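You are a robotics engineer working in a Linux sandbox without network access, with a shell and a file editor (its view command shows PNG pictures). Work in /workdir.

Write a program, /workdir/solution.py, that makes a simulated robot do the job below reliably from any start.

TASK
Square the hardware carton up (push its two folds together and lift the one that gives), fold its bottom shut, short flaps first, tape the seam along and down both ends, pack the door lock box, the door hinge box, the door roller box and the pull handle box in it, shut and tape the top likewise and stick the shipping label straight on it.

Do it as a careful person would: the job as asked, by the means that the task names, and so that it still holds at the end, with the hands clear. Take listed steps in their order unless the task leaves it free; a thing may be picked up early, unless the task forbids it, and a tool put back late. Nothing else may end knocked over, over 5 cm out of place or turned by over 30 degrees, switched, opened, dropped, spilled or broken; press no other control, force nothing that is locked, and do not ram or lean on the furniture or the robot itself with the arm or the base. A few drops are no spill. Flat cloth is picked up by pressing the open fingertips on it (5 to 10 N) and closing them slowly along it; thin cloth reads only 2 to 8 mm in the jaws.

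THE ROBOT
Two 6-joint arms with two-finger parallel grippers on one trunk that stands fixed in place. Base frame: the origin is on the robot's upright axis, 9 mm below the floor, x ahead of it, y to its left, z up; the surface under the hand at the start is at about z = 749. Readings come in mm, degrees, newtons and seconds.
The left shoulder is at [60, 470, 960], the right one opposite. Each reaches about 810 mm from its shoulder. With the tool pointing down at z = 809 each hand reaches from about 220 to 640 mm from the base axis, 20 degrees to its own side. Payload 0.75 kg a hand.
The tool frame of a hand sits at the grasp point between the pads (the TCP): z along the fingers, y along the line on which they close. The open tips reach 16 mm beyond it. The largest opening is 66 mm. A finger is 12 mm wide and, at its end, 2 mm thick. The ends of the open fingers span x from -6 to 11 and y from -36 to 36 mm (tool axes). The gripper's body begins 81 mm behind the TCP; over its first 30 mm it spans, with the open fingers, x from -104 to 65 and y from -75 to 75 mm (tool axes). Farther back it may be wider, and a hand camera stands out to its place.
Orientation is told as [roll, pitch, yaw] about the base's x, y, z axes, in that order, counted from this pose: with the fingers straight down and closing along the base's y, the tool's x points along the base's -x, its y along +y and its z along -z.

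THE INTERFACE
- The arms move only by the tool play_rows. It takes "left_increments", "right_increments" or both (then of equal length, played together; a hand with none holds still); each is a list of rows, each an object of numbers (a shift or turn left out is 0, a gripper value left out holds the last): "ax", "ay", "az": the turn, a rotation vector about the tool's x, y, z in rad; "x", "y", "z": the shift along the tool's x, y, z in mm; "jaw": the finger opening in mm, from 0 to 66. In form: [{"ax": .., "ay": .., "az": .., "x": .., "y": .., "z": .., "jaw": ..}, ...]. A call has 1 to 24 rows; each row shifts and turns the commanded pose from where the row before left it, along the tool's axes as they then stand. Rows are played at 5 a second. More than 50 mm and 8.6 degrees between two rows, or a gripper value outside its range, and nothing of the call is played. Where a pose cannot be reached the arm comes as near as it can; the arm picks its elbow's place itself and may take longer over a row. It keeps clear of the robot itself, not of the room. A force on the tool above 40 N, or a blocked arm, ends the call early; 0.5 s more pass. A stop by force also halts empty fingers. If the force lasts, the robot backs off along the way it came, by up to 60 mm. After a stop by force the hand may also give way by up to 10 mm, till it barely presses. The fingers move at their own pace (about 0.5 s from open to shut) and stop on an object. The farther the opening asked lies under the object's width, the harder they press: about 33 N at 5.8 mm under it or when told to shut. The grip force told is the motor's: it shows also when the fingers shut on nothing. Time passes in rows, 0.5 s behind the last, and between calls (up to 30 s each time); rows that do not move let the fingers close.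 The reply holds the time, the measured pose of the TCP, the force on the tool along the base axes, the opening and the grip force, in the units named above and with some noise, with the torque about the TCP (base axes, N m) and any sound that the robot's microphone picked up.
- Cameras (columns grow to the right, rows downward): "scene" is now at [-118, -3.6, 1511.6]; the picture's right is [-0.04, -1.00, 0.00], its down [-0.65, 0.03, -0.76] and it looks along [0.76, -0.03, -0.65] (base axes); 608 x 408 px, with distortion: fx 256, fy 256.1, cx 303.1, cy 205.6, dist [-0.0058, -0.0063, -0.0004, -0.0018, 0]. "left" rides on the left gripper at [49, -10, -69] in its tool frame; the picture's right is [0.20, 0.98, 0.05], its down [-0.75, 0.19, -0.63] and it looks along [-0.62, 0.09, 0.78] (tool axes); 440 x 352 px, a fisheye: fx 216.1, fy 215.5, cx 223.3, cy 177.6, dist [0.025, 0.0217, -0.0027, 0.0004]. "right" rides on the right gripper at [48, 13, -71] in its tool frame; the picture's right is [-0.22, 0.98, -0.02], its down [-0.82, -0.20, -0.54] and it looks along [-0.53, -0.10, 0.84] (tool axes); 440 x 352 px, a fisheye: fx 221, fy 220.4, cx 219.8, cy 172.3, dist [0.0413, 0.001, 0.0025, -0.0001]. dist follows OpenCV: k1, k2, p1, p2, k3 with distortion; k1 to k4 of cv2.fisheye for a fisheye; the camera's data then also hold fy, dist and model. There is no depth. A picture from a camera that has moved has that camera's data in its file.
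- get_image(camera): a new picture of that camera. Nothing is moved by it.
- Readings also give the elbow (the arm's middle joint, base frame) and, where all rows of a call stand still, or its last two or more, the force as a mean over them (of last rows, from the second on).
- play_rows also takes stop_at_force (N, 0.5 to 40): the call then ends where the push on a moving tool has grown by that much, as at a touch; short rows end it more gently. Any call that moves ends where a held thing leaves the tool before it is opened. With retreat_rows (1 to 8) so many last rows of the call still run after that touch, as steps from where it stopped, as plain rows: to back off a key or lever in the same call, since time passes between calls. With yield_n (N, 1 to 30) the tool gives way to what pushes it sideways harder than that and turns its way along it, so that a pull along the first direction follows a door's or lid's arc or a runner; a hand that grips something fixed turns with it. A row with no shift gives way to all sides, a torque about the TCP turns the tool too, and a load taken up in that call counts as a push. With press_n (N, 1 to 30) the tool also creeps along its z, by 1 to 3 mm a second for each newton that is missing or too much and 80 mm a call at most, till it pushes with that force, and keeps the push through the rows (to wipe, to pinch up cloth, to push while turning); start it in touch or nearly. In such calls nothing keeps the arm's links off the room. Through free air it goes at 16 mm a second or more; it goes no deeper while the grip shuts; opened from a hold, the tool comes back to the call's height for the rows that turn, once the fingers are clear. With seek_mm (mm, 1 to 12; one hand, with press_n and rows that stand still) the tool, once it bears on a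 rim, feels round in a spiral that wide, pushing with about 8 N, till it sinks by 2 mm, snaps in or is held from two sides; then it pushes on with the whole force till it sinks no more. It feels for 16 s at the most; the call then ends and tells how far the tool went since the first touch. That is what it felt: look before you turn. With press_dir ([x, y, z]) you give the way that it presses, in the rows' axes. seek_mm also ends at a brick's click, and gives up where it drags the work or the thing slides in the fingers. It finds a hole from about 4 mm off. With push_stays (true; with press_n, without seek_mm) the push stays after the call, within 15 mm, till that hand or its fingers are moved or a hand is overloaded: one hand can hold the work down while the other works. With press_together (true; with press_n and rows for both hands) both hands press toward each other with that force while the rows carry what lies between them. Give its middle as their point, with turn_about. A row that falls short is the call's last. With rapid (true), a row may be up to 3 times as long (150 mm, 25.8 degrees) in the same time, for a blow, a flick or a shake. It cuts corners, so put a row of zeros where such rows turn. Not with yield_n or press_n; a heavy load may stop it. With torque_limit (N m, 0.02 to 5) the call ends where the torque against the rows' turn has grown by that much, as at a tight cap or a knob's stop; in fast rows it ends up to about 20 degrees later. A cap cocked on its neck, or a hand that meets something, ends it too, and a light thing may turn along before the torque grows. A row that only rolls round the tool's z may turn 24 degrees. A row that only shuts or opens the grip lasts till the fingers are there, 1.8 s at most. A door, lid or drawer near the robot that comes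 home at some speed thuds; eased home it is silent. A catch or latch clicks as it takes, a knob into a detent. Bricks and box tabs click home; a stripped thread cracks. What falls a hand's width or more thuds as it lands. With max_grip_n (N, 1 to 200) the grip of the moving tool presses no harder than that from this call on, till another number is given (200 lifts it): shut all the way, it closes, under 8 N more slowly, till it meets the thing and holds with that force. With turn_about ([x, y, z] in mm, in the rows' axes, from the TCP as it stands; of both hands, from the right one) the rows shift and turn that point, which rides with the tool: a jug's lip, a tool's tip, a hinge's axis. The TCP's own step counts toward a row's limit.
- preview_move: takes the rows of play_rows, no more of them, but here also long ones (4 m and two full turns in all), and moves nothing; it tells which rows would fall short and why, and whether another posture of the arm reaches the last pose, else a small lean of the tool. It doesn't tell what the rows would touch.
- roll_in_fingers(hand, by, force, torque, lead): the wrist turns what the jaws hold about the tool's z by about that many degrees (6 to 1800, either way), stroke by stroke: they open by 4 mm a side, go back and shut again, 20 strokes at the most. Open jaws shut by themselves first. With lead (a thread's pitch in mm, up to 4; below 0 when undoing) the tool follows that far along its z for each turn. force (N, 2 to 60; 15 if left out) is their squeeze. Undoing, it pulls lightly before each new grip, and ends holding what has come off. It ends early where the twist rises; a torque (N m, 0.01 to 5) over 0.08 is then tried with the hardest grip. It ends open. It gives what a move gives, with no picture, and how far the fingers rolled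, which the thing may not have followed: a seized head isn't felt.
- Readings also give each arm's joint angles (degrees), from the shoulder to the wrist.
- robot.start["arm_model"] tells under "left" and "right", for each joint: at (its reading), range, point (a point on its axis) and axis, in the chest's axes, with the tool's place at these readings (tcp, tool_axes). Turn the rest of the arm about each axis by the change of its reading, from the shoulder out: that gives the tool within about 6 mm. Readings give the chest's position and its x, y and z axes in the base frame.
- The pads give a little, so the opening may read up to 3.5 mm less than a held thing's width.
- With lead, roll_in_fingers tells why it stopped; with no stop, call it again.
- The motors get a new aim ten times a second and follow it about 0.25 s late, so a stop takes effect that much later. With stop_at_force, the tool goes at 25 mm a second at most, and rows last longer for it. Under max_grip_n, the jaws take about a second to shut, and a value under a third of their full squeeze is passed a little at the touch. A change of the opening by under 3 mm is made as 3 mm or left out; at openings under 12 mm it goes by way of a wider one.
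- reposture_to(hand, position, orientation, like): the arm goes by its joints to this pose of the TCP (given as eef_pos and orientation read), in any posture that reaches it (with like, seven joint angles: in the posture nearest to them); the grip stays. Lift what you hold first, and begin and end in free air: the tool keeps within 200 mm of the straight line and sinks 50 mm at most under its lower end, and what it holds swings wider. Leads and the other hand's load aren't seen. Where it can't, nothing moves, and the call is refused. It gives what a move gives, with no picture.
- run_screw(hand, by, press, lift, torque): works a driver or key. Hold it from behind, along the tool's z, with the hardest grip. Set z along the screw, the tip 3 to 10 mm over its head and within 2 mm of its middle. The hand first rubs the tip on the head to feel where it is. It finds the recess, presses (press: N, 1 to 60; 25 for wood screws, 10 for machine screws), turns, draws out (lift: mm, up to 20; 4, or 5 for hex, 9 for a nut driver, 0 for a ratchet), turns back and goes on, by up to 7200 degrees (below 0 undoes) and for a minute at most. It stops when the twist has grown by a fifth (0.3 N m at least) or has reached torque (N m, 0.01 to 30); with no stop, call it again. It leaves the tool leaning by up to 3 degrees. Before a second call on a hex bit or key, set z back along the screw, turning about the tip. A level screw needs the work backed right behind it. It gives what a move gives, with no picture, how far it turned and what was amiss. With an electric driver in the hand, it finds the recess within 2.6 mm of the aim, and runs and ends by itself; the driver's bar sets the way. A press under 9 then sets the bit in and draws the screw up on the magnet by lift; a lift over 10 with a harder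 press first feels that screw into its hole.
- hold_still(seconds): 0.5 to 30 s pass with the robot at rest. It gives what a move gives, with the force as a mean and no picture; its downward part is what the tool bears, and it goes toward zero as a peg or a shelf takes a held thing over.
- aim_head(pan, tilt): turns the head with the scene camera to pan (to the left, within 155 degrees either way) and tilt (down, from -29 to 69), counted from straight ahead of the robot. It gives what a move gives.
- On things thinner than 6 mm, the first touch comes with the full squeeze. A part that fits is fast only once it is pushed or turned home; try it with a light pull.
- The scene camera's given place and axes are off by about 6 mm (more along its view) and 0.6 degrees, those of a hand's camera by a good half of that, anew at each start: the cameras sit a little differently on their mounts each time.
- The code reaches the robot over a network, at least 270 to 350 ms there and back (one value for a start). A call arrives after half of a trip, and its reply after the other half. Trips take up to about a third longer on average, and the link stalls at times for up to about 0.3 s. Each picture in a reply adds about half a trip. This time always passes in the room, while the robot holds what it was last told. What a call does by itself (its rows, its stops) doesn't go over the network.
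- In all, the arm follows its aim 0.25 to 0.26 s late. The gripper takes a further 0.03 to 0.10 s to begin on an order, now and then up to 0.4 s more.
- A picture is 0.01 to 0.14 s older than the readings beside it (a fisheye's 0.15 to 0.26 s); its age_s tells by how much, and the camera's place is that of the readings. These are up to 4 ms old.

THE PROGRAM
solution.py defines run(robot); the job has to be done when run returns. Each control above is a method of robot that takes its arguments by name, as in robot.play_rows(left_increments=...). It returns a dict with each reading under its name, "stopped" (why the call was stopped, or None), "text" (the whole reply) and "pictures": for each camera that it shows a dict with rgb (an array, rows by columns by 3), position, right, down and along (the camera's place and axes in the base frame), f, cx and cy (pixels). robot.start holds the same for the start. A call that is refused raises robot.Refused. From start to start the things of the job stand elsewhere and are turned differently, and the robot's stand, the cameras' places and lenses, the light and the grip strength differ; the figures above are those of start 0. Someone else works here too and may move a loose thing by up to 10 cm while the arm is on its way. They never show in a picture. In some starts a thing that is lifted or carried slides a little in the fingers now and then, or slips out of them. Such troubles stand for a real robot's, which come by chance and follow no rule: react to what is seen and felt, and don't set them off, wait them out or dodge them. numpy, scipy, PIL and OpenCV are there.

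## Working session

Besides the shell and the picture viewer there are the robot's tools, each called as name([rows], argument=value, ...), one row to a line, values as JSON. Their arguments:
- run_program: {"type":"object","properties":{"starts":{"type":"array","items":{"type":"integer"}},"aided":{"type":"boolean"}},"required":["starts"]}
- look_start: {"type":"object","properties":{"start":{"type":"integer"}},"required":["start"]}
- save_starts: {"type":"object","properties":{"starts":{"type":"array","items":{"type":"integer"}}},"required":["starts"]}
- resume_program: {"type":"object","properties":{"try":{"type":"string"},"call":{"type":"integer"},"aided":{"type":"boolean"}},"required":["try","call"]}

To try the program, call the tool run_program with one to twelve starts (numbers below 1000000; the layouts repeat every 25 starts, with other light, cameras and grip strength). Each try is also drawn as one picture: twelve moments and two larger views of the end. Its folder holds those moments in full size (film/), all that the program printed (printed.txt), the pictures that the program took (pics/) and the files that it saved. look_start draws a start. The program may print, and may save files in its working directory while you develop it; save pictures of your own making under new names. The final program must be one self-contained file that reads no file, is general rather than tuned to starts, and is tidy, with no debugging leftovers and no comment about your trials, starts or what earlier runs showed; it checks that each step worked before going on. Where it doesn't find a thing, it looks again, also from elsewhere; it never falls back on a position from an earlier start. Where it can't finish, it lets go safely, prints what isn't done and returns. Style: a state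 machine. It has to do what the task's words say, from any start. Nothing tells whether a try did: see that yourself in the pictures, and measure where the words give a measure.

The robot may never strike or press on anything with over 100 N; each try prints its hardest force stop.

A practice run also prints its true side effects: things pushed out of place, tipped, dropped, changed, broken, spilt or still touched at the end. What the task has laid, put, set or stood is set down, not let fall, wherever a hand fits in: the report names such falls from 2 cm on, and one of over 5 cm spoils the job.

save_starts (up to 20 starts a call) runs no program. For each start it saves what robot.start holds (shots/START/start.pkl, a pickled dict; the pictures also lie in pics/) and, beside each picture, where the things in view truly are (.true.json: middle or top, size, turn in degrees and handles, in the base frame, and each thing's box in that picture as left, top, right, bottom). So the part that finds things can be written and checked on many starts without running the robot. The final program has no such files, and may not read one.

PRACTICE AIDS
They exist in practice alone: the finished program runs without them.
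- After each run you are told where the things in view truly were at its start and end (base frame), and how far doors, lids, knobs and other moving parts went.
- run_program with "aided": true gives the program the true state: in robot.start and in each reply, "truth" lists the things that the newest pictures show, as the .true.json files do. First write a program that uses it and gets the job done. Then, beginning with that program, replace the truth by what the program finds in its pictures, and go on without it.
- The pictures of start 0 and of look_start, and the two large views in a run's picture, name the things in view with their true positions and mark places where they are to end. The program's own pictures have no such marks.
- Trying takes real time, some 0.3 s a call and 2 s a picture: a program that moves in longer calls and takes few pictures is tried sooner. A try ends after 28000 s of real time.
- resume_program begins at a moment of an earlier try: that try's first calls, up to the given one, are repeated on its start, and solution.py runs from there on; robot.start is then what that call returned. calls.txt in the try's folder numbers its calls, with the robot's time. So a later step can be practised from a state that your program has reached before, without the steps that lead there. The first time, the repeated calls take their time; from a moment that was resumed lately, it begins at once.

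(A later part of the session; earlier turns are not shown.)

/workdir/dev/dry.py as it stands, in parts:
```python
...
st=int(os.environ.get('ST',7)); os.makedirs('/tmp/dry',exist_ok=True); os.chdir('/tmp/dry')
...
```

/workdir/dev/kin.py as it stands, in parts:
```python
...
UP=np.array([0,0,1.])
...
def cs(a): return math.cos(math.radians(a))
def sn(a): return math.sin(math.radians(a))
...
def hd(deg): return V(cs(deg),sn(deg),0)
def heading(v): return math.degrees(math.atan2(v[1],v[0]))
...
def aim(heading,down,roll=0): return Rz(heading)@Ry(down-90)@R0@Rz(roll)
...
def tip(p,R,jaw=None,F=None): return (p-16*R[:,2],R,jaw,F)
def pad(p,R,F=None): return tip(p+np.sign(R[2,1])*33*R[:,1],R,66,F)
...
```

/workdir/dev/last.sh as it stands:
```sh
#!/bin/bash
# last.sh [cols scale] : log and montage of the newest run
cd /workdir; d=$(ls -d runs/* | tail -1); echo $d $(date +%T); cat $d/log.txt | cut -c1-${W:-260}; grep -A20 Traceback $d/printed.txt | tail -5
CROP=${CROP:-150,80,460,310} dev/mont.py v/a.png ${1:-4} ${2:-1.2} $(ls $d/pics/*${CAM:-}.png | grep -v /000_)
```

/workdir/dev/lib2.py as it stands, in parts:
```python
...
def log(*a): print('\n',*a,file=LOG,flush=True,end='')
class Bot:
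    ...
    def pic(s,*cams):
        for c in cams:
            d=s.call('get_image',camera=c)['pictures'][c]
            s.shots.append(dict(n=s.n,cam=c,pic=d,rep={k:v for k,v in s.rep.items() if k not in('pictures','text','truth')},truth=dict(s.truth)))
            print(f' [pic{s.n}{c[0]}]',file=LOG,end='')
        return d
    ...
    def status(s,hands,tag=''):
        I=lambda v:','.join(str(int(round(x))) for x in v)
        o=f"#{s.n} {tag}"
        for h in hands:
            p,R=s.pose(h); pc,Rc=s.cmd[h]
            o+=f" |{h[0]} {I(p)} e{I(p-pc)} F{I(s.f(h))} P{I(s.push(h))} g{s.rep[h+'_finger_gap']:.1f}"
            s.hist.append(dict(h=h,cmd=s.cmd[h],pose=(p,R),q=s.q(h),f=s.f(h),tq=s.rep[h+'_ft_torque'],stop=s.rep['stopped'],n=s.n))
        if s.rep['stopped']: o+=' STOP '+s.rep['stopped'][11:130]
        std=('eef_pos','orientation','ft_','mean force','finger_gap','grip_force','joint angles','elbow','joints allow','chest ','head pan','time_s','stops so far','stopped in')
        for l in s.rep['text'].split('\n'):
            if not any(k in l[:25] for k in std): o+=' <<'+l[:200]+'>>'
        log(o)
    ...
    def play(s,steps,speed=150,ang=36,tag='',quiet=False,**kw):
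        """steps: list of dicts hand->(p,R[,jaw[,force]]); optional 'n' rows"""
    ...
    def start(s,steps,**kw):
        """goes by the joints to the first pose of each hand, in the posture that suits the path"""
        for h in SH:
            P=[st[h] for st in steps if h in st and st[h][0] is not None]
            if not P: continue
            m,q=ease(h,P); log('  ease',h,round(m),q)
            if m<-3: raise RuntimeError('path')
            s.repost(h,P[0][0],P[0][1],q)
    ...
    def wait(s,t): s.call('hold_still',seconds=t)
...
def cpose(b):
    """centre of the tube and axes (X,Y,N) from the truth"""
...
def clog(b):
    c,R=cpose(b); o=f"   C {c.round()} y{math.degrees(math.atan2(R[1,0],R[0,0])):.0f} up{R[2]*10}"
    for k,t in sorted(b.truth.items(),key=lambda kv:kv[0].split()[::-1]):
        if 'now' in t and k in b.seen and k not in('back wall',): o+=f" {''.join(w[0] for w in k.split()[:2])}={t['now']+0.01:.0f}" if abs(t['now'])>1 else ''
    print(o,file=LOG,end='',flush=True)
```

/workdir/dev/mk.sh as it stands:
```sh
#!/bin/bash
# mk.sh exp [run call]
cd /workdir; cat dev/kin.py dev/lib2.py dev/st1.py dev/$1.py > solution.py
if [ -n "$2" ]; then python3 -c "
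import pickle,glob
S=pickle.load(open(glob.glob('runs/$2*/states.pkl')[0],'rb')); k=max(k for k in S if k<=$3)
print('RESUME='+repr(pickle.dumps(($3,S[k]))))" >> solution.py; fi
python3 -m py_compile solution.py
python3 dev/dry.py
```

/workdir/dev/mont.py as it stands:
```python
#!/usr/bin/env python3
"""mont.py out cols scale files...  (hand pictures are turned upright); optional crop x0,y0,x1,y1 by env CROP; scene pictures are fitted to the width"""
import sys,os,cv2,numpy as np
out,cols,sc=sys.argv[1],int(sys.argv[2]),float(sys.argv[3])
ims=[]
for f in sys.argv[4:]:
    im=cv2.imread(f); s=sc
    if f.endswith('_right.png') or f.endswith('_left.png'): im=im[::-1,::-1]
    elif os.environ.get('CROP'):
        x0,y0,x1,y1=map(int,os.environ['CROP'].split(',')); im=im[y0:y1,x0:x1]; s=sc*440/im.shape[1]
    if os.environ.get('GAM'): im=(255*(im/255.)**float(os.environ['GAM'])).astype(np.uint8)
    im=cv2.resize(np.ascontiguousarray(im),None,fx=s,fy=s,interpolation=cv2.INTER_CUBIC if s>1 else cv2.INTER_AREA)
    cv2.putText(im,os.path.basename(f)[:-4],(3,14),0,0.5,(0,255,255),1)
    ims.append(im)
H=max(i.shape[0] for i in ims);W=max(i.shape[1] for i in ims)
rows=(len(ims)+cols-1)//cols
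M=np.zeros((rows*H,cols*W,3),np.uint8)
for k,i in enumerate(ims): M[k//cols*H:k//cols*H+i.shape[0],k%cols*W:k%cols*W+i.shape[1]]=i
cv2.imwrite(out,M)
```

View /workdir/v/a.png

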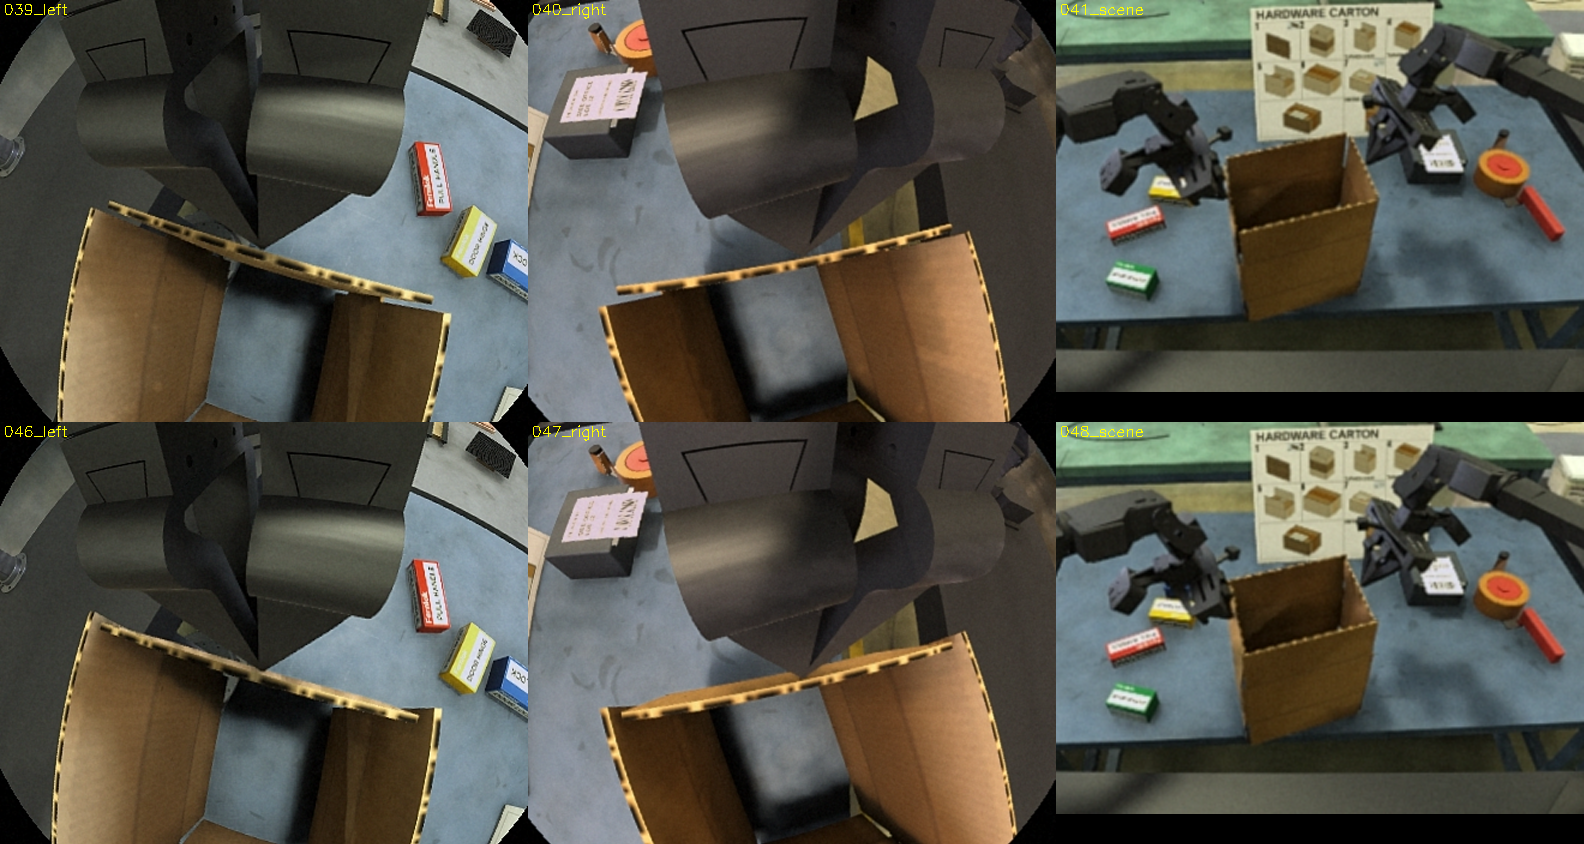

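```bash
cd /workdir && cat >> dev/st1.py <<'E'
def wall(b):
    for k in ('left wall','right wall'):
        if k in b.seen: return b.truth[k]['now']
    return 180-b.truth['back wall']['now']
def standing(b):
    c,C=cpose(b); yaw=heading(C[:,0]); a=wall(b); return c+C[:,0]*76.8*cs(a)-C[:,2]*76.8*(1-sn(a)),yaw,hd(yaw),hd(yaw+90)
E
cat > dev/e6.py <<'E'
def main(b):
    for name in ('pad','plough','endon'):
        c,yaw,X,Y=standing(b); log(name)
        def at(d,up=0):
            o={}
            for h,s in (('left',1),('right',-1)):
                z=47+math.sqrt(62**2-min(45,max(0,d))**2)+up; p=c-s*X*(112-d)+UP*z; hh=yaw+90-90*s
                o[h]={'pad':pad(p,aim(hh,55,90)),'plough':tip(p+s*X*15+UP*10,aim(hh,55,180),0),'endon':tip(p,aim(hh,40,180),0)}[name]
            return o
        s0=[at(-30,30),at(-15)]; st=[at(d) for d in (0,10,20,30,40)]
        b.start(s0+st); b.play(s0,quiet=True)
        for s in st:
            b.play([s],speed=40); clog(b)
            if wall(b)<76: break
        b.pic('left','scene')
        b.play([at(-15),at(-35,30)],speed=60,quiet=True); clog(b)
E
dev/mk.sh e6 025 23
```

```text
   ease left 39 [  44.2    2.8   97.    20.5   50.3 -126.9]
   ease right 29 [29.  22.6 69.1 34.6 82.3  8.2]
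   ease left 30 [ 43.3   1.2 100.8  21.7  48.6 141. ]
   ease right 30 [27.5 22.2 71.4 34.9 81.5 95.9]
   ease left 20 [ 38.3  -4.8 117.5  50.8  33.4 111. ]
   ease right 37 [20.6 22.4 80.4 51.  79.8 81.9]
```

resume_program(try="025_start7", call=23, aided=true)

```text
start 7: the program ran to its end; ended at 116 s after 33 calls; force stops 0; side effects: none; picture: runs/027_start7/film.png
truly, at the start (base frame, mm): hardware carton middle [399.0, 17.0, 751.0], turned -87.0 degrees; door lock box middle [693.0, 240.0, 769.0], turned 177.0 degrees; hardware carton inside top [354.0, 15.0, 828.0], turned -87.0 degrees; door hinge box middle [576.0, 241.0, 765.0], turned 81.0 degrees; door roller box middle [345.0, 280.0, 770.0], turned -104.0 degrees; pull handle box middle [482.0, 303.0, 764.0], turned 116.0 degrees; shipping label middle [639.0, -331.0, 825.0], turned -88.0 degrees; hardware carton back bottom flap middle [317.0, -136.0, 760.0], turned to 0.0 degrees (shut 90.0, open 0.0); hardware carton front bottom flap middle [310.0, 13.0, 751.0], turned to 0.0 degrees (shut 90.0, open 0.0); hardware carton left bottom flap middle [312.0, 44.0, 758.0], turned to 0.0 degrees (shut 90.0, open 0.0); hardware carton left wall middle [397.0, 48.0, 758.0], turned to 2.0 degrees (shut 90.0, open 0.0); hardware carton back wall middle [406.0, -132.0, 760.0], turned to 178.0 degrees (shut 90.0, open 0.0); hardware carton left top flap middle [482.0, 52.0, 758.0], turned to 0.0 degrees (shut 90.0, open 0.0); hardware carton back top flap middle [494.0, -128.0, 760.0], turned to 0.0 degrees (shut 90.0, open 0.0); hardware carton front top flap middle [487.0, 22.0, 751.0], turned to 0.0 degrees (shut 90.0, open 0.0)
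truly, at the end (base frame, mm): hardware carton middle [313.0, -57.0, 876.0], turned -71.0 degrees; door lock box middle [693.0, 240.0, 769.0], turned 177.0 degrees; hardware carton inside top [386.0, -32.0, 921.0], turned -71.0 degrees; door hinge box middle [576.0, 241.0, 765.0], turned 81.0 degrees; door roller box middle [345.0, 280.0, 770.0], turned -104.0 degrees; pull handle box middle [482.0, 303.0, 764.0], turned 116.0 degrees; shipping label middle [639.0, -331.0, 825.0], turned -88.0 degrees; hardware carton left bottom flap middle [356.0, 53.0, 959.0], turned to 17.1 degrees (shut 90.0, open 0.0); hardware carton right bottom flap middle [420.0, -130.0, 960.0], turned to 12.3 degrees (shut 90.0, open 0.0); hardware carton left wall middle [353.0, 64.0, 876.0], turned to 85.6 degrees (shut 90.0, open 0.0); hardware carton right wall middle [423.0, -138.0, 876.0], turned to 85.6 degrees (shut 90.0, open 0.0); hardware carton front bottom flap middle [313.0, -57.0, 965.0], turned to -0.1 degrees (shut 90.0, open 0.0); hardware carton back bottom flap middle [462.0, -17.0, 965.0], turned to -0.2 degrees (shut 90.0, open 0.0); hardware carton back wall middle [462.0, -17.0, 876.0], turned to 94.4 degrees (shut 90.0, open 0.0); hardware carton left top flap middle [353.0, 64.0, 791.0], turned to 0.0 degrees (shut 90.0, open 0.0); hardware carton right top flap middle [422.0, -138.0, 791.0], turned to -0.0 degrees (shut 90.0, open 0.0)
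truly, parts that move: hardware carton back bottom flap turns from 90 (shut) to 0 (open) degrees: 0 at the start, -0.2 to 0 on the way, -0.2 at the end; hardware carton front bottom flap turns from 90 (shut) to 0 (open) degrees: 0 at the start, -0.1 to 0 on the way, -0.1 at the end; hardware carton left bottom flap turns from 90 (shut) to 0 (open) degrees: 0 at the start, 0 to 36.4 on the way, 17.1 at the end; hardware carton left wall turns from 90 (shut) to 0 (open) degrees: 2 at the start, 2 to 86.3 on the way, 85.6 at the end; hardware carton back wall turns from 90 (shut) to 0 (open) degrees: 178 at the start, 93.7 to 178 on the way, 94.4 at the end; hardware carton left top flap turns from 90 (shut) to 0 (open) degrees: 0 at the start, 0 to 0 on the way, 0 at the end; hardware carton back top flap turns from 90 (shut) to 0 (open) degrees: 0 at the start, 0 to 0 on the way, 0 at the end; hardware carton front top flap turns from 90 (shut) to 0 (open) degrees: 0 at the start, 0 to 0 on the way, 0 at the end
```

```bash
cd /workdir && sed -i 's/ up{R\[2\]\*10}"/"+("" if abs(R[2]).max()>.9995 else f" up{R[2]*10}")/' dev/lib2.py; dev/last.sh 3 1.0 | sed 's/up\[[^]]*\]//; s/ F[-0-9,]*//g' | grep -v ease
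```

```text
runs/027_start7 22:54:38

 pad
 #27  |l 349,71,1016 e0,1,-1 P-1,1,2 g65.9 |r 407,-108,1018 e0,0,1 P1,1,-1 g65.6   C [376. -11. 876.] y-72  lw=83 rw=83
 #28  |l 352,62,1016 e0,1,0 P-1,1,2 g65.9 |r 406,-102,1018 e2,-2,1 P0,1,0 g65.8   C [376. -11. 876.] y-72  lb=5 rb=3 lw=83 rw=83
 #29  |l 356,53,1014 e1,2,1 P0,-1,1 g65.9 |r 407,-96,1014 e6,-6,0 P0,2,0 g65.8   C [379. -16. 876.] y-72  lb=11 rb=10 lw=86 rw=86
 #30  |l 360,43,1012 e2,2,2 P1,-3,-1 g65.9 |r 406,-89,1012 e9,-8,3 P0,3,-1 g65.8   C [380. -17. 876.] y-72  lb=22 rb=17 lw=86 rw=86
 #31  |l 363,34,1006 e2,2,4 P2,-4,-2 g65.9 |r 404,-78,1005 e10,-8,3 P0,2,0 g65.8   C [380. -16. 876.] y-72  lb=32 rb=28 lw=86 rw=86 [pic32l] [pic33s]   C [379. -16. 876.] y-72 up[ -0. -10.  -0.] lb=14 rb=12 lw=86 rw=86
 plough
 #38  |l 347,81,1008 e0,1,0 P-1,1,2 g0.0 |r 414,-121,1008 e0,0,0 P1,1,-1 g0.0   C [379. -16. 876.] y-72  lb=14 rb=12 lw=86 rw=86
 #39  |l 350,72,1007 e0,2,0 P-1,1,2 g0.0 |r 411,-113,1007 e1,-1,0 P0,1,-1 g0.0   C [380. -21. 876.] y-72  lb=15 rb=12 lw=86 rw=86
 #40  |l 354,62,1006 e1,1,2 P0,0,0 g0.0 |r 408,-103,1004 e1,-1,0 P0,1,-1 g0.0   C [383. -26. 876.] y-72  lb=17 rb=12 lw=85 rw=85
 #41  |l 357,52,1003 e0,1,3 P1,-1,-1 g0.0 |r 404,-94,1001 e0,-1,1 P0,0,0 g0.0   C [384. -28. 876.] y-72  lb=24 rb=12 lw=85 rw=85
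 #42  |l 360,42,998 e1,0,5 P2,-3,-2 g0.0 |r 401,-84,993 e0,0,0 P0,0,0 g0.0   C [384. -29. 876.] y-72  lb=32 rb=12 lw=86 rw=86 [pic43l] [pic44s]   C [385. -31. 876.] y-72 up[  0. -10.   0.] lb=15 rb=9 lw=86 rw=86
 endon
 #49  |l 349,83,996 e1,1,0 P1,-2,-2 g0.0 |r 423,-156,993 e-2,-1,-2 P1,1,0 g0.0   C [385. -31. 876.] y-72  lb=15 rb=9 lw=86 rw=86
 #50  |l 352,73,994 e0,1,0 P1,-1,0 g0.0 |r 422,-146,994 e0,-1,0 P1,1,1 g0.0   C [385. -31. 876.] y-72  lb=15 rb=9 lw=86 rw=86
 #51  |l 356,64,992 e1,2,0 P0,-1,0 g0.0 |r 421,-138,992 e2,-3,0 P1,1,1 g0.0   C [385. -31. 876.] y-72  lb=19 rb=13 lw=86 rw=86
 #52  |l 359,55,988 e1,2,0 P0,-1,0 g0.0 |r 419,-130,989 e4,-3,2 P0,2,0 g0.0   C [386. -32. 876.] y-72  lb=27 rb=20 lw=86 rw=86
 #53  |l 362,46,982 e1,2,2 P0,0,2 g0.0 |r 419,-121,986 e6,-4,5 P-1,1,-3 g0.0   C [387. -32. 876.] y-71  lb=36 rb=27 lw=86 rw=86 [pic54l] [pic55s]   C [386. -31. 876.] y-71 up[ -0. -10.   0.] lb=17 rb=12 lw=86 rw=86
```

View /workdir/v/a.png

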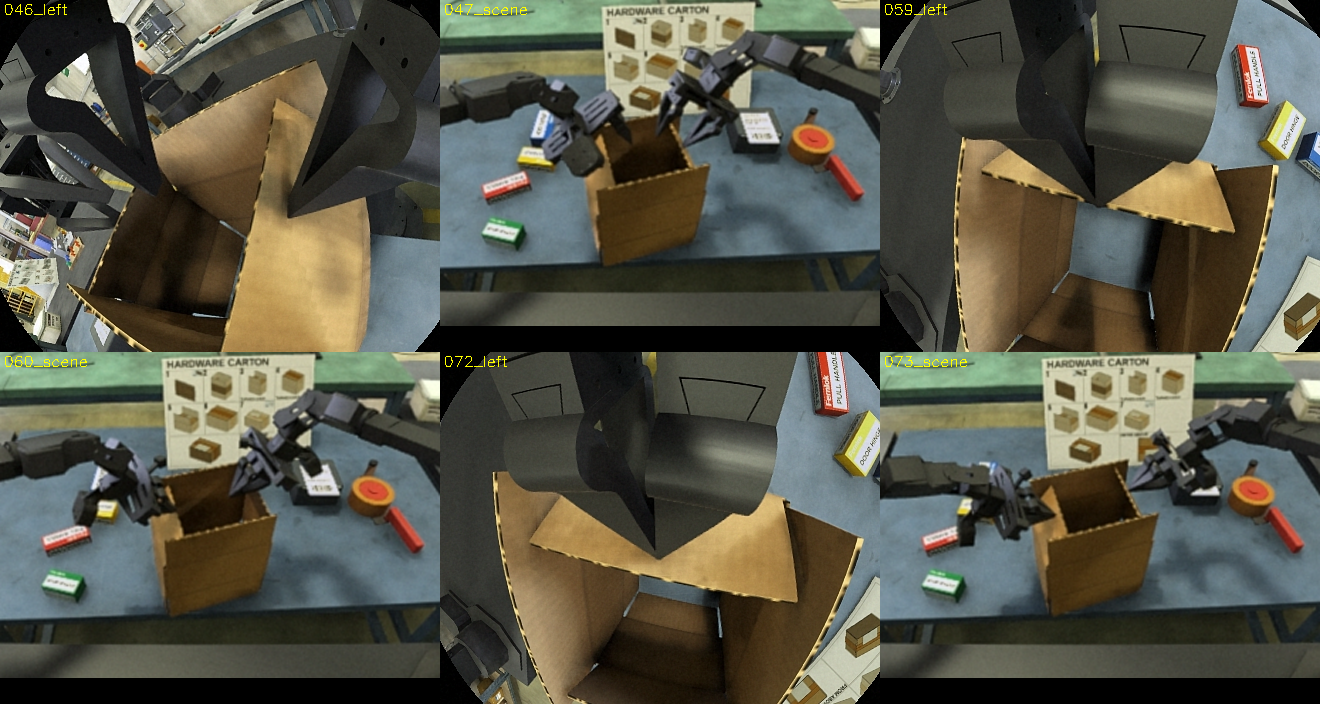

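```bash
cd /workdir && python3 - <<'E'
s=open('dev/st1.py').read()
i=s.index('def standing(b):'); j=s.index('def wall(b):')
s=s[:i]+s[j:]+'''def finger(p,R,toward,jaw,F=None):
    """the pad that faces `toward` has its tip at p"""
    return tip(p+np.sign(R[:,1]@toward)*jaw/2*R[:,1],R,jaw,F)
def shorts(b,top=112):
    c,yaw,X,Y=standing(b)
    def at(a,r=58,out=0,up=0,f=1):
        o={}
        for h,s in (('left',1),('right',-1)):
            n=s*X*cs(a)-UP*sn(a); p=c-s*X*(107+out-r*sn(a))+UP*(47+r*cs(a)+up)-n*2
            o[h]=finger(p,aim(yaw+90-90*s,np.interp(a,[30,90],[52,62]),90),s*X,np.interp(a,[30,80],[60,8]),n*2.5*f*min(1,a/15))
        return o
    s0=[at(0,out=40,up=30),at(0,out=18)]; st=[at(a) for a in (0,15,30,45,60,75,90,top)]
    b.start(s0+st); b.play(s0,quiet=True); b.play(st[:4],speed=50); clog(b); b.play(st[4:7],speed=50); clog(b); b.play(st[7:],speed=50); clog(b); b.pic('scene'); b.wait(4)
    b.play([at(90,f=0),at(80,up=30,f=0),at(60,up=70,out=20,f=0)],speed=80); clog(b); b.pic('scene')
def longs(b):
    c,yaw,X,Y=standing(b)
    def at(a,r=56,out=0,up=0,f=1):
        o={}
        for h,s in (('left',1),('right',-1)):
            n=-s*Y*cs(a)-UP*sn(a); p=c+s*Y*(77+out-r*sn(a))+UP*(50.5+r*cs(a)+up)-n*2-s*X*np.interp(a,[40,90],[0,12])
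            o[h]=finger(p,aim(yaw+90-90*s,50,180),-s*Y,np.interp(a,[0,60,80],[50,30,14]),n*3.5*f*min(1,a/15))
        return o
    s0=[at(0,out=20,up=45),at(0,out=20)]; st=[at(a) for a in (0,15,30,45,60,75,92)]
    b.start(s0+st); b.play(s0[:1],quiet=True); b.play(s0[1:],quiet=True); b.pic('scene'); b.play(st[:4],speed=50); clog(b); b.play(st[4:],speed=50); clog(b); b.pic('scene'); b.wait(4)
    b.play([at(90,up=50,f=0)],speed=80); clog(b); b.pic('scene')
'''
open('dev/st1.py','w').write(s)
E
echo "def main(b): shorts(b); longs(b)" > dev/e6.py; sed -i 's/ F{I(s.f(h))}//' dev/lib2.py; sed -i 's/cat $d\/log.txt |/grep -v ease $d\/log.txt |/' dev/last.sh; dev/mk.sh e6 025 23
```

```text
   ease left 35 [  42.7    0.1  102.5   24.9   45.9 -131.9]
   ease right 31 [26.6 22.  72.1 38.  81.3  4.4]
   ease left 25 [ 42.1  28.   63.8  23.3  54.6 142. ]
   ease right 34 [ 44.   15.   83.9  39.   66.4 104.8] [pic38s]
```

resume_program(try="025_start7", call=23, aided=true)

```text
start 7: the program ran to its end; ended at 112 s after 21 calls; force stops 0; side effects: hp carton back bottom is still touched; hp carton front bottom is still touched; picture: runs/028_start7/film.png
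truly, at the start (base frame, mm): hardware carton middle [399.0, 17.0, 751.0], turned -87.0 degrees; door lock box middle [693.0, 240.0, 769.0], turned 177.0 degrees; hardware carton inside top [354.0, 15.0, 828.0], turned -87.0 degrees; door hinge box middle [576.0, 241.0, 765.0], turned 81.0 degrees; door roller box middle [345.0, 280.0, 770.0], turned -104.0 degrees; pull handle box middle [482.0, 303.0, 764.0], turned 116.0 degrees; shipping label middle [639.0, -331.0, 825.0], turned -88.0 degrees; hardware carton back bottom flap middle [317.0, -136.0, 760.0], turned to 0.0 degrees (shut 90.0, open 0.0); hardware carton front bottom flap middle [310.0, 13.0, 751.0], turned to 0.0 degrees (shut 90.0, open 0.0); hardware carton left bottom flap middle [312.0, 44.0, 758.0], turned to 0.0 degrees (shut 90.0, open 0.0); hardware carton left wall middle [397.0, 48.0, 758.0], turned to 2.0 degrees (shut 90.0, open 0.0); hardware carton back wall middle [406.0, -132.0, 760.0], turned to 178.0 degrees (shut 90.0, open 0.0); hardware carton left top flap middle [482.0, 52.0, 758.0], turned to 0.0 degrees (shut 90.0, open 0.0); hardware carton back top flap middle [494.0, -128.0, 760.0], turned to 0.0 degrees (shut 90.0, open 0.0); hardware carton front top flap middle [487.0, 22.0, 751.0], turned to 0.0 degrees (shut 90.0, open 0.0)
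truly, at the end (base frame, mm): hardware carton middle [333.0, -60.0, 895.0], turned -62.0 degrees; door lock box middle [693.0, 240.0, 769.0], turned 177.0 degrees; hardware carton inside top [404.0, -24.0, 935.0], turned -62.0 degrees; door hinge box middle [576.0, 241.0, 765.0], turned 81.0 degrees; door roller box middle [345.0, 280.0, 770.0], turned -104.0 degrees; pull handle box middle [482.0, 303.0, 764.0], turned 116.0 degrees; shipping label middle [639.0, -331.0, 825.0], turned -88.0 degrees; hardware carton back bottom flap middle [473.0, 10.0, 975.0], turned to 3.5 degrees (shut 90.0, open 0.0); hardware carton front bottom flap middle [341.0, -58.0, 983.0], turned to 4.5 degrees (shut 90.0, open 0.0); hardware carton left bottom flap middle [372.0, 38.0, 950.0], turned to 72.9 degrees (shut 90.0, open 0.0); hardware carton right bottom flap middle [442.0, -93.0, 960.0], turned to 49.8 degrees (shut 90.0, open 0.0); hardware carton back wall middle [469.0, 11.0, 887.0], turned to 90.6 degrees (shut 90.0, open 0.0); hardware carton left wall middle [352.0, 70.0, 894.0], turned to 89.4 degrees (shut 90.0, open 0.0); hardware carton right wall middle [451.0, -119.0, 888.0], turned to 89.4 degrees (shut 90.0, open 0.0); hardware carton back top flap middle [464.0, 11.0, 798.0], turned to 0.9 degrees (shut 90.0, open 0.0); hardware carton front top flap middle [327.0, -60.0, 806.0], turned to -0.8 degrees (shut 90.0, open 0.0)
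truly, parts that move: hardware carton back bottom flap turns from 90 (shut) to 0 (open) degrees: 0 at the start, -0.9 to 3.5 on the way, 3.5 at the end; hardware carton front bottom flap turns from 90 (shut) to 0 (open) degrees: 0 at the start, -0.9 to 5.4 on the way, 4.5 at the end; hardware carton left bottom flap turns from 90 (shut) to 0 (open) degrees: 0 at the start, 0 to 124.7 on the way, 72.9 at the end; hardware carton left wall turns from 90 (shut) to 0 (open) degrees: 2 at the start, 2 to 89.4 on the way, 89.4 at the end; hardware carton back wall turns from 90 (shut) to 0 (open) degrees: 178 at the start, 90.6 to 178 on the way, 90.6 at the end; hardware carton left top flap turns from 90 (shut) to 0 (open) degrees: 0 at the start, 0 to 0 on the way, 0 at the end; hardware carton back top flap turns from 90 (shut) to 0 (open) degrees: 0 at the start, 0 to 5.3 on the way, 0.9 at the end; hardware carton front top flap turns from 90 (shut) to 0 (open) degrees: 0 at the start, -4.5 to 2.6 on the way, -0.8 at the end
```

```bash
cd /workdir && CROP=190,100,430,300 dev/last.sh 3 1.8
```

```text
runs/028_start7 22:56:36

 #27  |l 360,35,996 e0,-1,4 P1,-2,-4 g44.2 |r 396,-73,995 e0,2,3 P-1,1,-4 g44.8   C [378. -19. 876.] y-72 lb=39 rb=43 lw=86 rw=86
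 #28  |l 361,26,948 e0,-5,7 P2,-2,-9 g6.2 |r 386,-57,949 e-9,13,8 P1,-2,-11 g6.1   C [381. -37. 876.] y-71 lb=80 rb=65 ft=2 lw=87 rw=87
 #29  |l 358,30,923 e-2,-4,4 P1,0,-5 g6.2 |r 382,-59,924 e-14,14,4 P2,-4,-8 g6.2   C [380. -45. 876.] y-72 lb=122 rb=86 ft=3 lw=88 rw=88 [pic30s]
 #32  |l 355,52,1043 e0,1,-2 P0,0,0 g29.1 |r 401,-90,1042 e0,0,-3 P0,0,2 g28.3   C [385. -51. 876.] y-71 lb=73 rb=50 lw=87 rw=87 [pic33s]
 #39  |l 449,-6,988 e46,31,8 P-7,-4,-2 g38.2 |r 351,-64,992 e-19,8,12 P7,3,-10 g38.2   C [399. -35. 876.] y-71 bb=3 fb=5 lb=73 rb=50 bt=5 ft=-4 lw=89 rw=89
 #40  |l 464,11,989 e71,40,50 P17,-33,-23 g18.6 |r 346,-59,982 e-34,21,43 P13,11,-19 g17.9 STOP row 4 (left hand): the arm was blocked (hand on something outside); the commanded pose is now the measured one   C [405. -25. 876.] y-68 bb=3 fb=5 lb=73 rb=50 ft=-1
 #43  |l 463,20,1000 e70,49,9 P-6,-8,-1 g13.8 |r 350,-66,1001 e-30,14,10 P7,2,-1 g14.1 STOP row 6 (left hand): the arm was blocked (hand on something outside); the commanded pose is now the measured one   C [401. -24. 891.] y-62 up[ -0.3 -10.   -0.5] bb=4 fb=5
```

View /workdir/v/a.png

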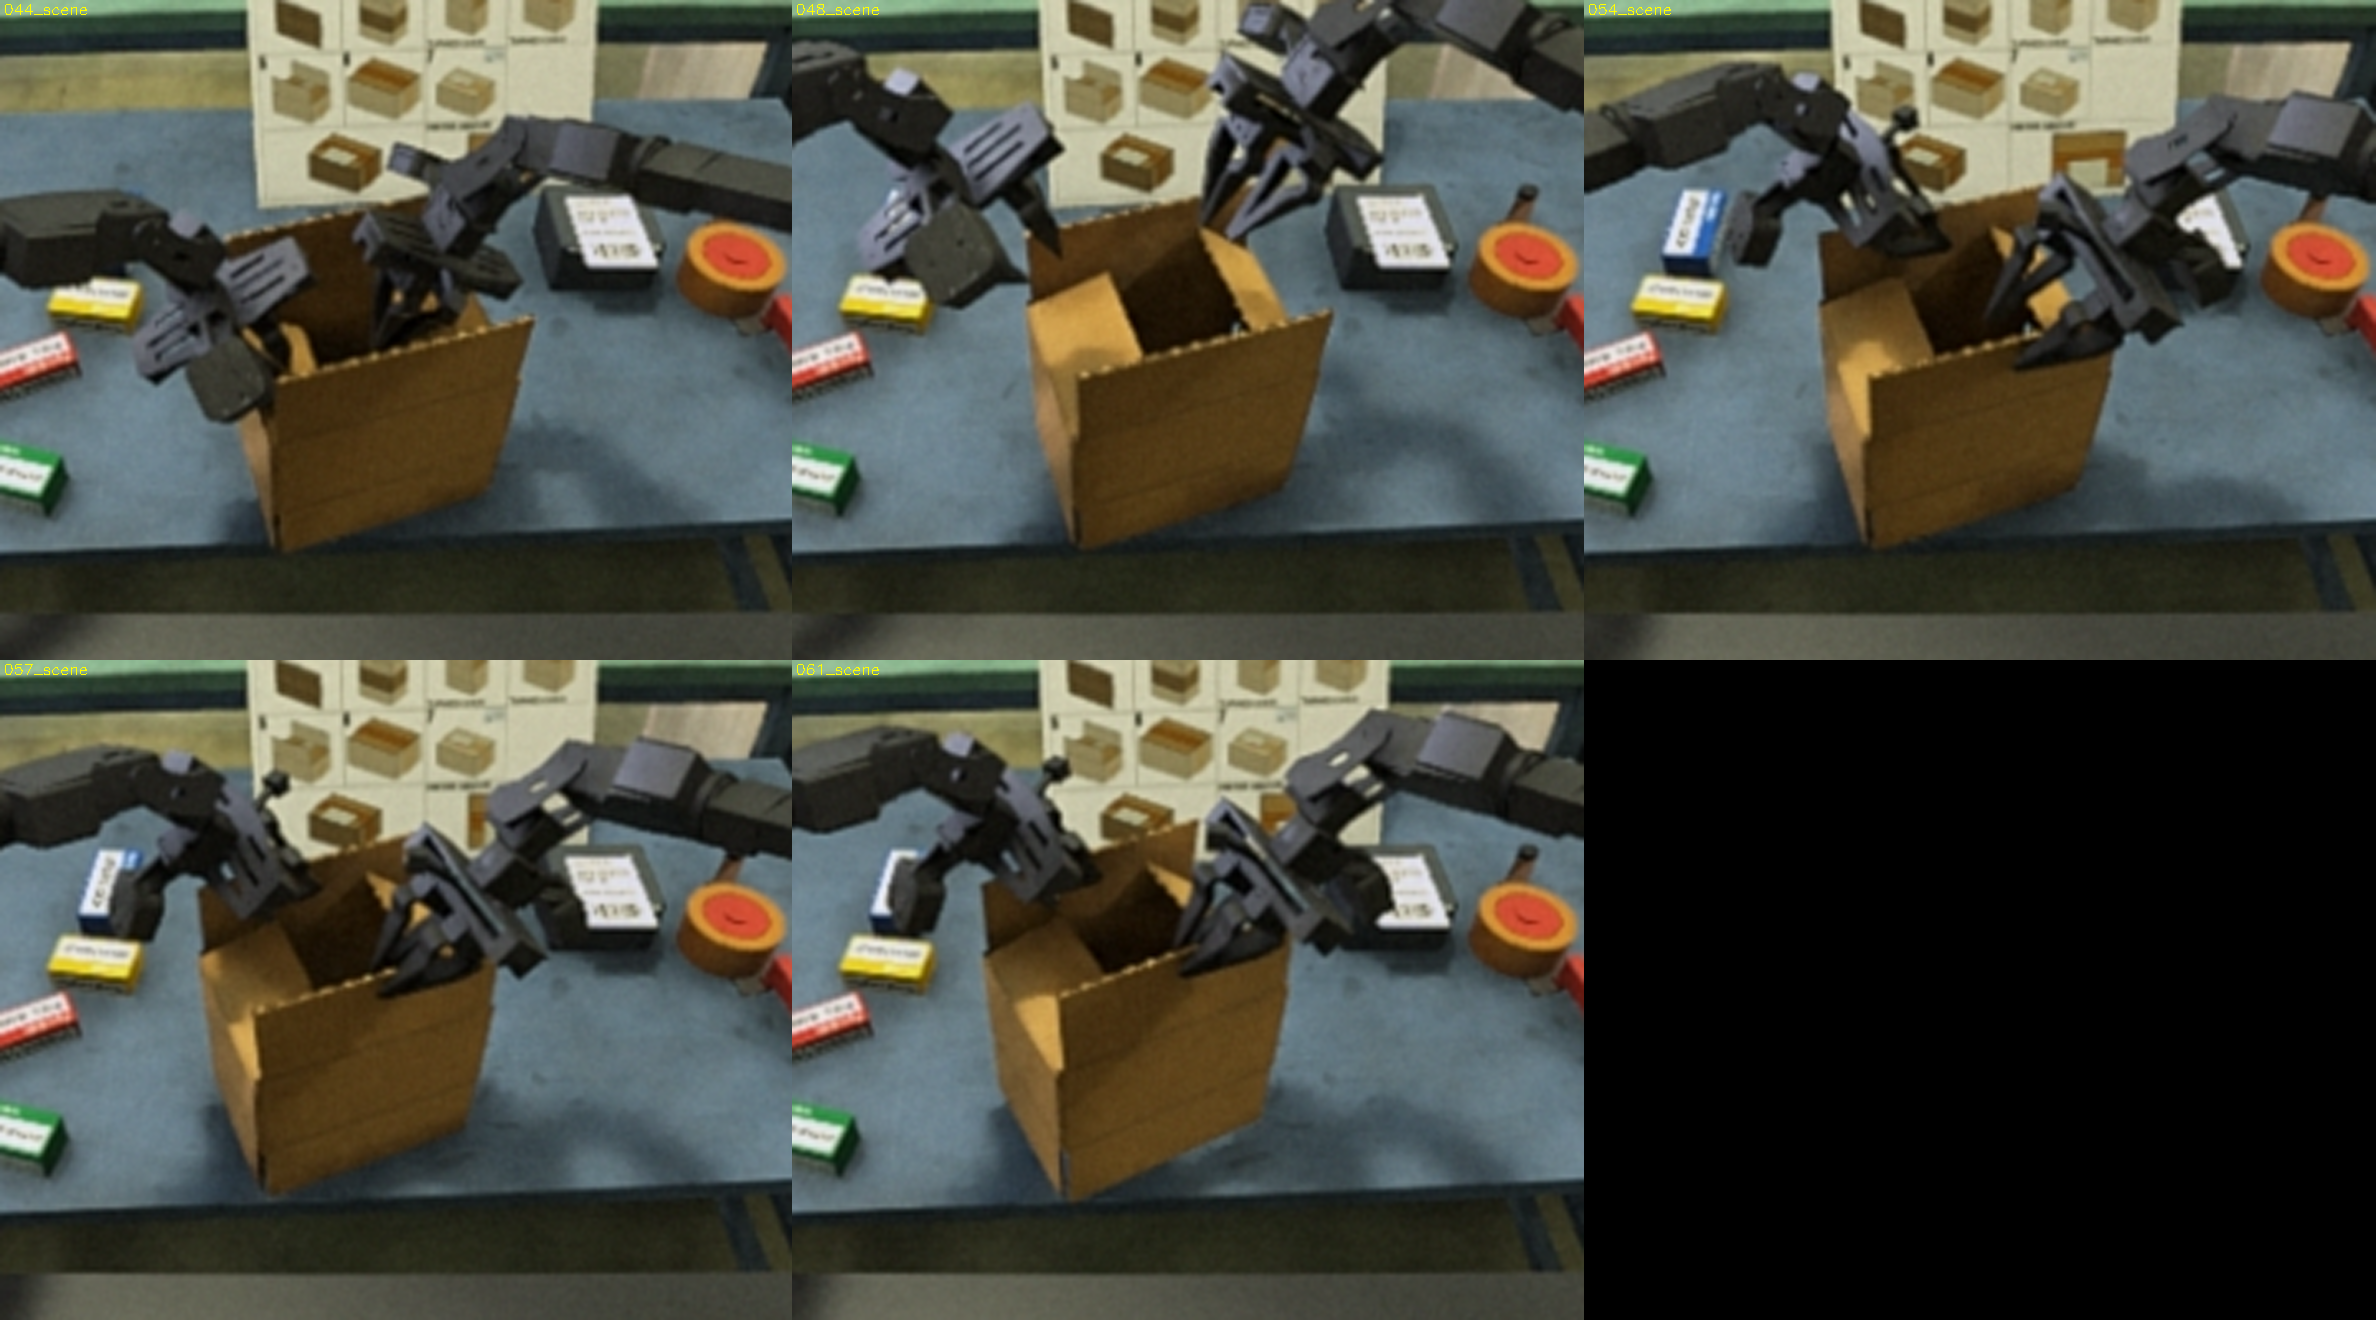

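```bash
cd /workdir && cat > dev/e6.py <<'E'
def main(b):
    c,yaw,X,Y=standing(b)
    def at(a,r=46,out=0,up=0,f=1):
        o={}
        for h,s in (('left',1),('right',-1)):
            n=s*X*cs(a)-UP*sn(a); p=c-s*X*(107+out-r*sn(a))+UP*(47+r*cs(a)+up-(7 if s<0 else 0))-n*2
            o[h]=finger(p,aim(yaw+90-90*s,np.interp(a,[30,90,130],[52,62,72]),90),s*X,np.interp(a,[40,80],[60,0]),n*f*np.interp(a,[0,20,90,150],[0,3,8,12]))
        return o
    s0=[at(0,out=40,up=30),at(0,out=18)]; st=[at(a) for a in (0,15,30,45,60,75,90,105,120,135,150)]
    b.start(s0+st); b.play(s0,quiet=True); b.play(st[:4],speed=50); clog(b); b.play(st[4:7],speed=50); clog(b)
    b.wait(20); b.play([at(70,f=.3),at(45,f=0)],quiet=True); clog(b)
    b.play([at(70,f=.3)]+st[6:9],speed=50); clog(b); b.wait(20); b.play([at(90,f=.3),at(60,f=0)],quiet=True); clog(b)
    b.play([at(80,f=.3)]+st[7:],speed=50); clog(b); b.pic('scene'); b.wait(20); b.play([at(120,f=.3),at(90,f=0),at(60,f=0)],quiet=True); clog(b); b.wait(20); clog(b)
    b.play([at(60,up=70,out=20,f=0)],speed=80); b.pic('scene')
E
dev/mk.sh e6 025 23
```

```text
   ease left 33 [  42.7    0.6  104.3   25.9   43.9 -133.2]
   ease right 33 [26.6 22.4 75.2 38.4 78.7  2.2]
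```

resume_program(try="025_start7", call=23, aided=true)

```text
start 7: the program ran to its end; ended at 176 s after 17 calls; force stops 0; side effects: none; picture: runs/029_start7/film.png
truly, at the start (base frame, mm): hardware carton middle [399.0, 17.0, 751.0], turned -87.0 degrees; door lock box middle [693.0, 240.0, 769.0], turned 177.0 degrees; hardware carton inside top [354.0, 15.0, 828.0], turned -87.0 degrees; door hinge box middle [576.0, 241.0, 765.0], turned 81.0 degrees; door roller box middle [345.0, 280.0, 770.0], turned -104.0 degrees; pull handle box middle [482.0, 303.0, 764.0], turned 116.0 degrees; shipping label middle [639.0, -331.0, 825.0], turned -88.0 degrees; hardware carton back bottom flap middle [317.0, -136.0, 760.0], turned to 0.0 degrees (shut 90.0, open 0.0); hardware carton front bottom flap middle [310.0, 13.0, 751.0], turned to 0.0 degrees (shut 90.0, open 0.0); hardware carton left bottom flap middle [312.0, 44.0, 758.0], turned to 0.0 degrees (shut 90.0, open 0.0); hardware carton left wall middle [397.0, 48.0, 758.0], turned to 2.0 degrees (shut 90.0, open 0.0); hardware carton back wall middle [406.0, -132.0, 760.0], turned to 178.0 degrees (shut 90.0, open 0.0); hardware carton left top flap middle [482.0, 52.0, 758.0], turned to 0.0 degrees (shut 90.0, open 0.0); hardware carton back top flap middle [494.0, -128.0, 760.0], turned to 0.0 degrees (shut 90.0, open 0.0); hardware carton front top flap middle [487.0, 22.0, 751.0], turned to 0.0 degrees (shut 90.0, open 0.0)
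truly, at the end (base frame, mm): hardware carton middle [301.0, -50.0, 876.0], turned -70.0 degrees; door lock box middle [693.0, 240.0, 769.0], turned 177.0 degrees; hardware carton inside top [373.0, -24.0, 921.0], turned -70.0 degrees; door hinge box middle [576.0, 241.0, 765.0], turned 81.0 degrees; door roller box middle [345.0, 280.0, 770.0], turned -104.0 degrees; pull handle box middle [482.0, 303.0, 764.0], turned 116.0 degrees; shipping label middle [639.0, -331.0, 825.0], turned -88.0 degrees; hardware carton right bottom flap middle [399.0, -92.0, 929.0], turned to 81.1 degrees (shut 90.0, open 0.0); hardware carton left bottom flap middle [350.0, 37.0, 927.0], turned to 84.2 degrees (shut 90.0, open 0.0); hardware carton back bottom flap middle [448.0, -3.0, 965.0], turned to -1.0 degrees (shut 90.0, open 0.0); hardware carton front bottom flap middle [301.0, -51.0, 965.0], turned to -0.9 degrees (shut 90.0, open 0.0); hardware carton left wall middle [338.0, 74.0, 876.0], turned to 87.8 degrees (shut 90.0, open 0.0); hardware carton right wall middle [411.0, -127.0, 876.0], turned to 87.8 degrees (shut 90.0, open 0.0); hardware carton back wall middle [448.0, -4.0, 876.0], turned to 92.2 degrees (shut 90.0, open 0.0); hardware carton left top flap middle [338.0, 74.0, 791.0], turned to -0.0 degrees (shut 90.0, open 0.0); hardware carton right top flap middle [411.0, -128.0, 791.0], turned to 0.0 degrees (shut 90.0, open 0.0)
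truly, parts that move: hardware carton back bottom flap turns from 90 (shut) to 0 (open) degrees: 0 at the start, -1 to 0 on the way, -1 at the end; hardware carton front bottom flap turns from 90 (shut) to 0 (open) degrees: 0 at the start, -0.9 to 0 on the way, -0.9 at the end; hardware carton left bottom flap turns from 90 (shut) to 0 (open) degrees: 0 at the start, 0 to 138.8 on the way, 84.2 at the end; hardware carton left wall turns from 90 (shut) to 0 (open) degrees: 2 at the start, 2 to 88.1 on the way, 87.8 at the end; hardware carton back wall turns from 90 (shut) to 0 (open) degrees: 178 at the start, 91.9 to 178 on the way, 92.2 at the end; hardware carton left top flap turns from 90 (shut) to 0 (open) degrees: 0 at the start, 0 to 0 on the way, -0 at the end; hardware carton back top flap turns from 90 (shut) to 0 (open) degrees: 0 at the start, 0 to 0 on the way, 0 at the end; hardware carton front top flap turns from 90 (shut) to 0 (open) degrees: 0 at the start, 0 to 0 on the way, 0 at the end
```

```bash
cd /workdir && CROP=190,100,430,300 dev/last.sh 3 1.0
```

```text
runs/029_start7 22:59:58

 #27  |l 357,41,985 e-1,-1,0 P0,-2,-4 g52.3 |r 395,-77,978 e-2,3,0 P-2,1,-1 g53.0   C [376. -15. 876.] y-73 lb=44 rb=48 lw=86 rw=86
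 #28  |l 353,46,933 e-4,0,-6 P2,-2,-7 g0.0 |r 391,-80,926 e-8,4,-6 P1,-1,-6 g0.0   C [374. -16. 876.] y-72 lb=97 rb=99 lw=88 rw=88   C [375. -17. 876.] y-71 lb=59 rb=61 lw=88 rw=88
 #31  |l 354,59,906 e-2,10,-10 P0,1,-4 g0.0 |r 405,-94,906 e4,-7,-4 P1,-3,-11 g0.0   C [377. -16. 876.] y-71 lb=139 rb=133 lw=88 rw=88   C [376. -19. 876.] y-71 lb=84 rb=81 lw=88 rw=88
 #34  |l 353,60,908 e2,-4,9 P0,6,-15 g0.0 |r 405,-96,907 e0,6,14 P6,-7,-26 g0.0   C [376. -18. 876.] y-70 lb=138 rb=134 lw=88 rw=88 [pic35s]   C [374. -24. 876.] y-70 lb=84 rb=81 lw=88 rw=88   C [374. -24. 876.] y-70 lb=84 rb=81 lw=88 rw=88
 #39  |l 351,60,1038 e-1,-1,-2 P0,0,2 g30.1 |r 404,-100,1031 e0,-1,-2 P0,0,0 g30.1 [pic40s]
```

```bash
cd /workdir && python3 - <<'E'
s=open('dev/st1.py').read()
s=s.replace("def at(a,r=56,out=0,up=0,f=1)","def at(a,r=50,out=0,up=0,f=1)").replace("UP*(50.5+r*cs(a)+up)-n*2","UP*(50.5+r*cs(a)+up-(7 if s<0 else 0))-n*2").replace("n*3.5*f*min(1,a/15)","n*f*np.interp(a,[0,20,90],[0,3.5,9])")
open('dev/st1.py','w').write(s)
E
echo "def main(b): longs(b)" > dev/e6.py; dev/mk.sh e6 029 40
```

```text
   ease left 25 [ 43.3  27.4  66.   21.5  51.8 145.3]
   ease right 37 [ 43.   14.9  86.6  40.2  66.5 100.3] [pic45s]
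```

resume_program(try="029_start7", call=40, aided=true)

```text
start 7: the program ran to its end; ended at 198 s after 11 calls; force stops 0; side effects: hp carton back bottom is still touched; hp carton front bottom is still touched; picture: runs/030_start7/film.png
truly, at the start (base frame, mm): hardware carton middle [399.0, 17.0, 751.0], turned -87.0 degrees; door lock box middle [693.0, 240.0, 769.0], turned 177.0 degrees; hardware carton inside top [354.0, 15.0, 828.0], turned -87.0 degrees; door hinge box middle [576.0, 241.0, 765.0], turned 81.0 degrees; door roller box middle [345.0, 280.0, 770.0], turned -104.0 degrees; pull handle box middle [482.0, 303.0, 764.0], turned 116.0 degrees; shipping label middle [639.0, -331.0, 825.0], turned -88.0 degrees; hardware carton back bottom flap middle [317.0, -136.0, 760.0], turned to 0.0 degrees (shut 90.0, open 0.0); hardware carton front bottom flap middle [310.0, 13.0, 751.0], turned to 0.0 degrees (shut 90.0, open 0.0); hardware carton left bottom flap middle [312.0, 44.0, 758.0], turned to 0.0 degrees (shut 90.0, open 0.0); hardware carton left wall middle [397.0, 48.0, 758.0], turned to 2.0 degrees (shut 90.0, open 0.0); hardware carton back wall middle [406.0, -132.0, 760.0], turned to 178.0 degrees (shut 90.0, open 0.0); hardware carton left top flap middle [482.0, 52.0, 758.0], turned to 0.0 degrees (shut 90.0, open 0.0); hardware carton back top flap middle [494.0, -128.0, 760.0], turned to 0.0 degrees (shut 90.0, open 0.0); hardware carton front top flap middle [487.0, 22.0, 751.0], turned to 0.0 degrees (shut 90.0, open 0.0)
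truly, at the end (base frame, mm): hardware carton middle [306.0, -51.0, 880.0], turned -65.0 degrees; door lock box middle [693.0, 240.0, 769.0], turned 177.0 degrees; hardware carton inside top [372.0, -20.0, 930.0], turned -65.0 degrees; door hinge box middle [576.0, 241.0, 765.0], turned 81.0 degrees; door roller box middle [345.0, 280.0, 770.0], turned -104.0 degrees; pull handle box middle [482.0, 303.0, 764.0], turned 116.0 degrees; shipping label middle [639.0, -331.0, 825.0], turned -88.0 degrees; hardware carton back bottom flap middle [425.0, 8.0, 976.0], turned to 21.8 degrees (shut 90.0, open 0.0); hardware carton front bottom flap middle [325.0, -42.0, 959.0], turned to 44.8 degrees (shut 90.0, open 0.0); hardware carton right bottom flap middle [400.0, -82.0, 934.0], turned to 87.5 degrees (shut 90.0, open 0.0); hardware carton left bottom flap middle [343.0, 44.0, 934.0], turned to 85.4 degrees (shut 90.0, open 0.0); hardware carton back wall middle [444.0, 15.0, 891.0], turned to 89.0 degrees (shut 90.0, open 0.0); hardware carton right wall middle [420.0, -115.0, 887.0], turned to 91.0 degrees (shut 90.0, open 0.0); hardware carton left wall middle [331.0, 79.0, 884.0], turned to 91.0 degrees (shut 90.0, open 0.0); hardware carton back top flap middle [451.0, 17.0, 802.0], turned to -1.3 degrees (shut 90.0, open 0.0); hardware carton front top flap middle [313.0, -49.0, 791.0], turned to 0.7 degrees (shut 90.0, open 0.0)
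truly, parts that move: hardware carton back bottom flap turns from 90 (shut) to 0 (open) degrees: 0 at the start, -1 to 32.7 on the way, 21.8 at the end; hardware carton front bottom flap turns from 90 (shut) to 0 (open) degrees: 0 at the start, -0.9 to 49.7 on the way, 44.8 at the end; hardware carton left bottom flap turns from 90 (shut) to 0 (open) degrees: 0 at the start, 0 to 138.8 on the way, 85.4 at the end; hardware carton left wall turns from 90 (shut) to 0 (open) degrees: 2 at the start, 2 to 91 on the way, 91 at the end; hardware carton back wall turns from 90 (shut) to 0 (open) degrees: 178 at the start, 89 to 178 on the way, 89 at the end; hardware carton left top flap turns from 90 (shut) to 0 (open) degrees: 0 at the start, 0 to 0 on the way, -0 at the end; hardware carton back top flap turns from 90 (shut) to 0 (open) degrees: 0 at the start, -1.3 to 3.9 on the way, -1.3 at the end; hardware carton front top flap turns from 90 (shut) to 0 (open) degrees: 0 at the start, -1.5 to 1.3 on the way, 0.7 at the end
```

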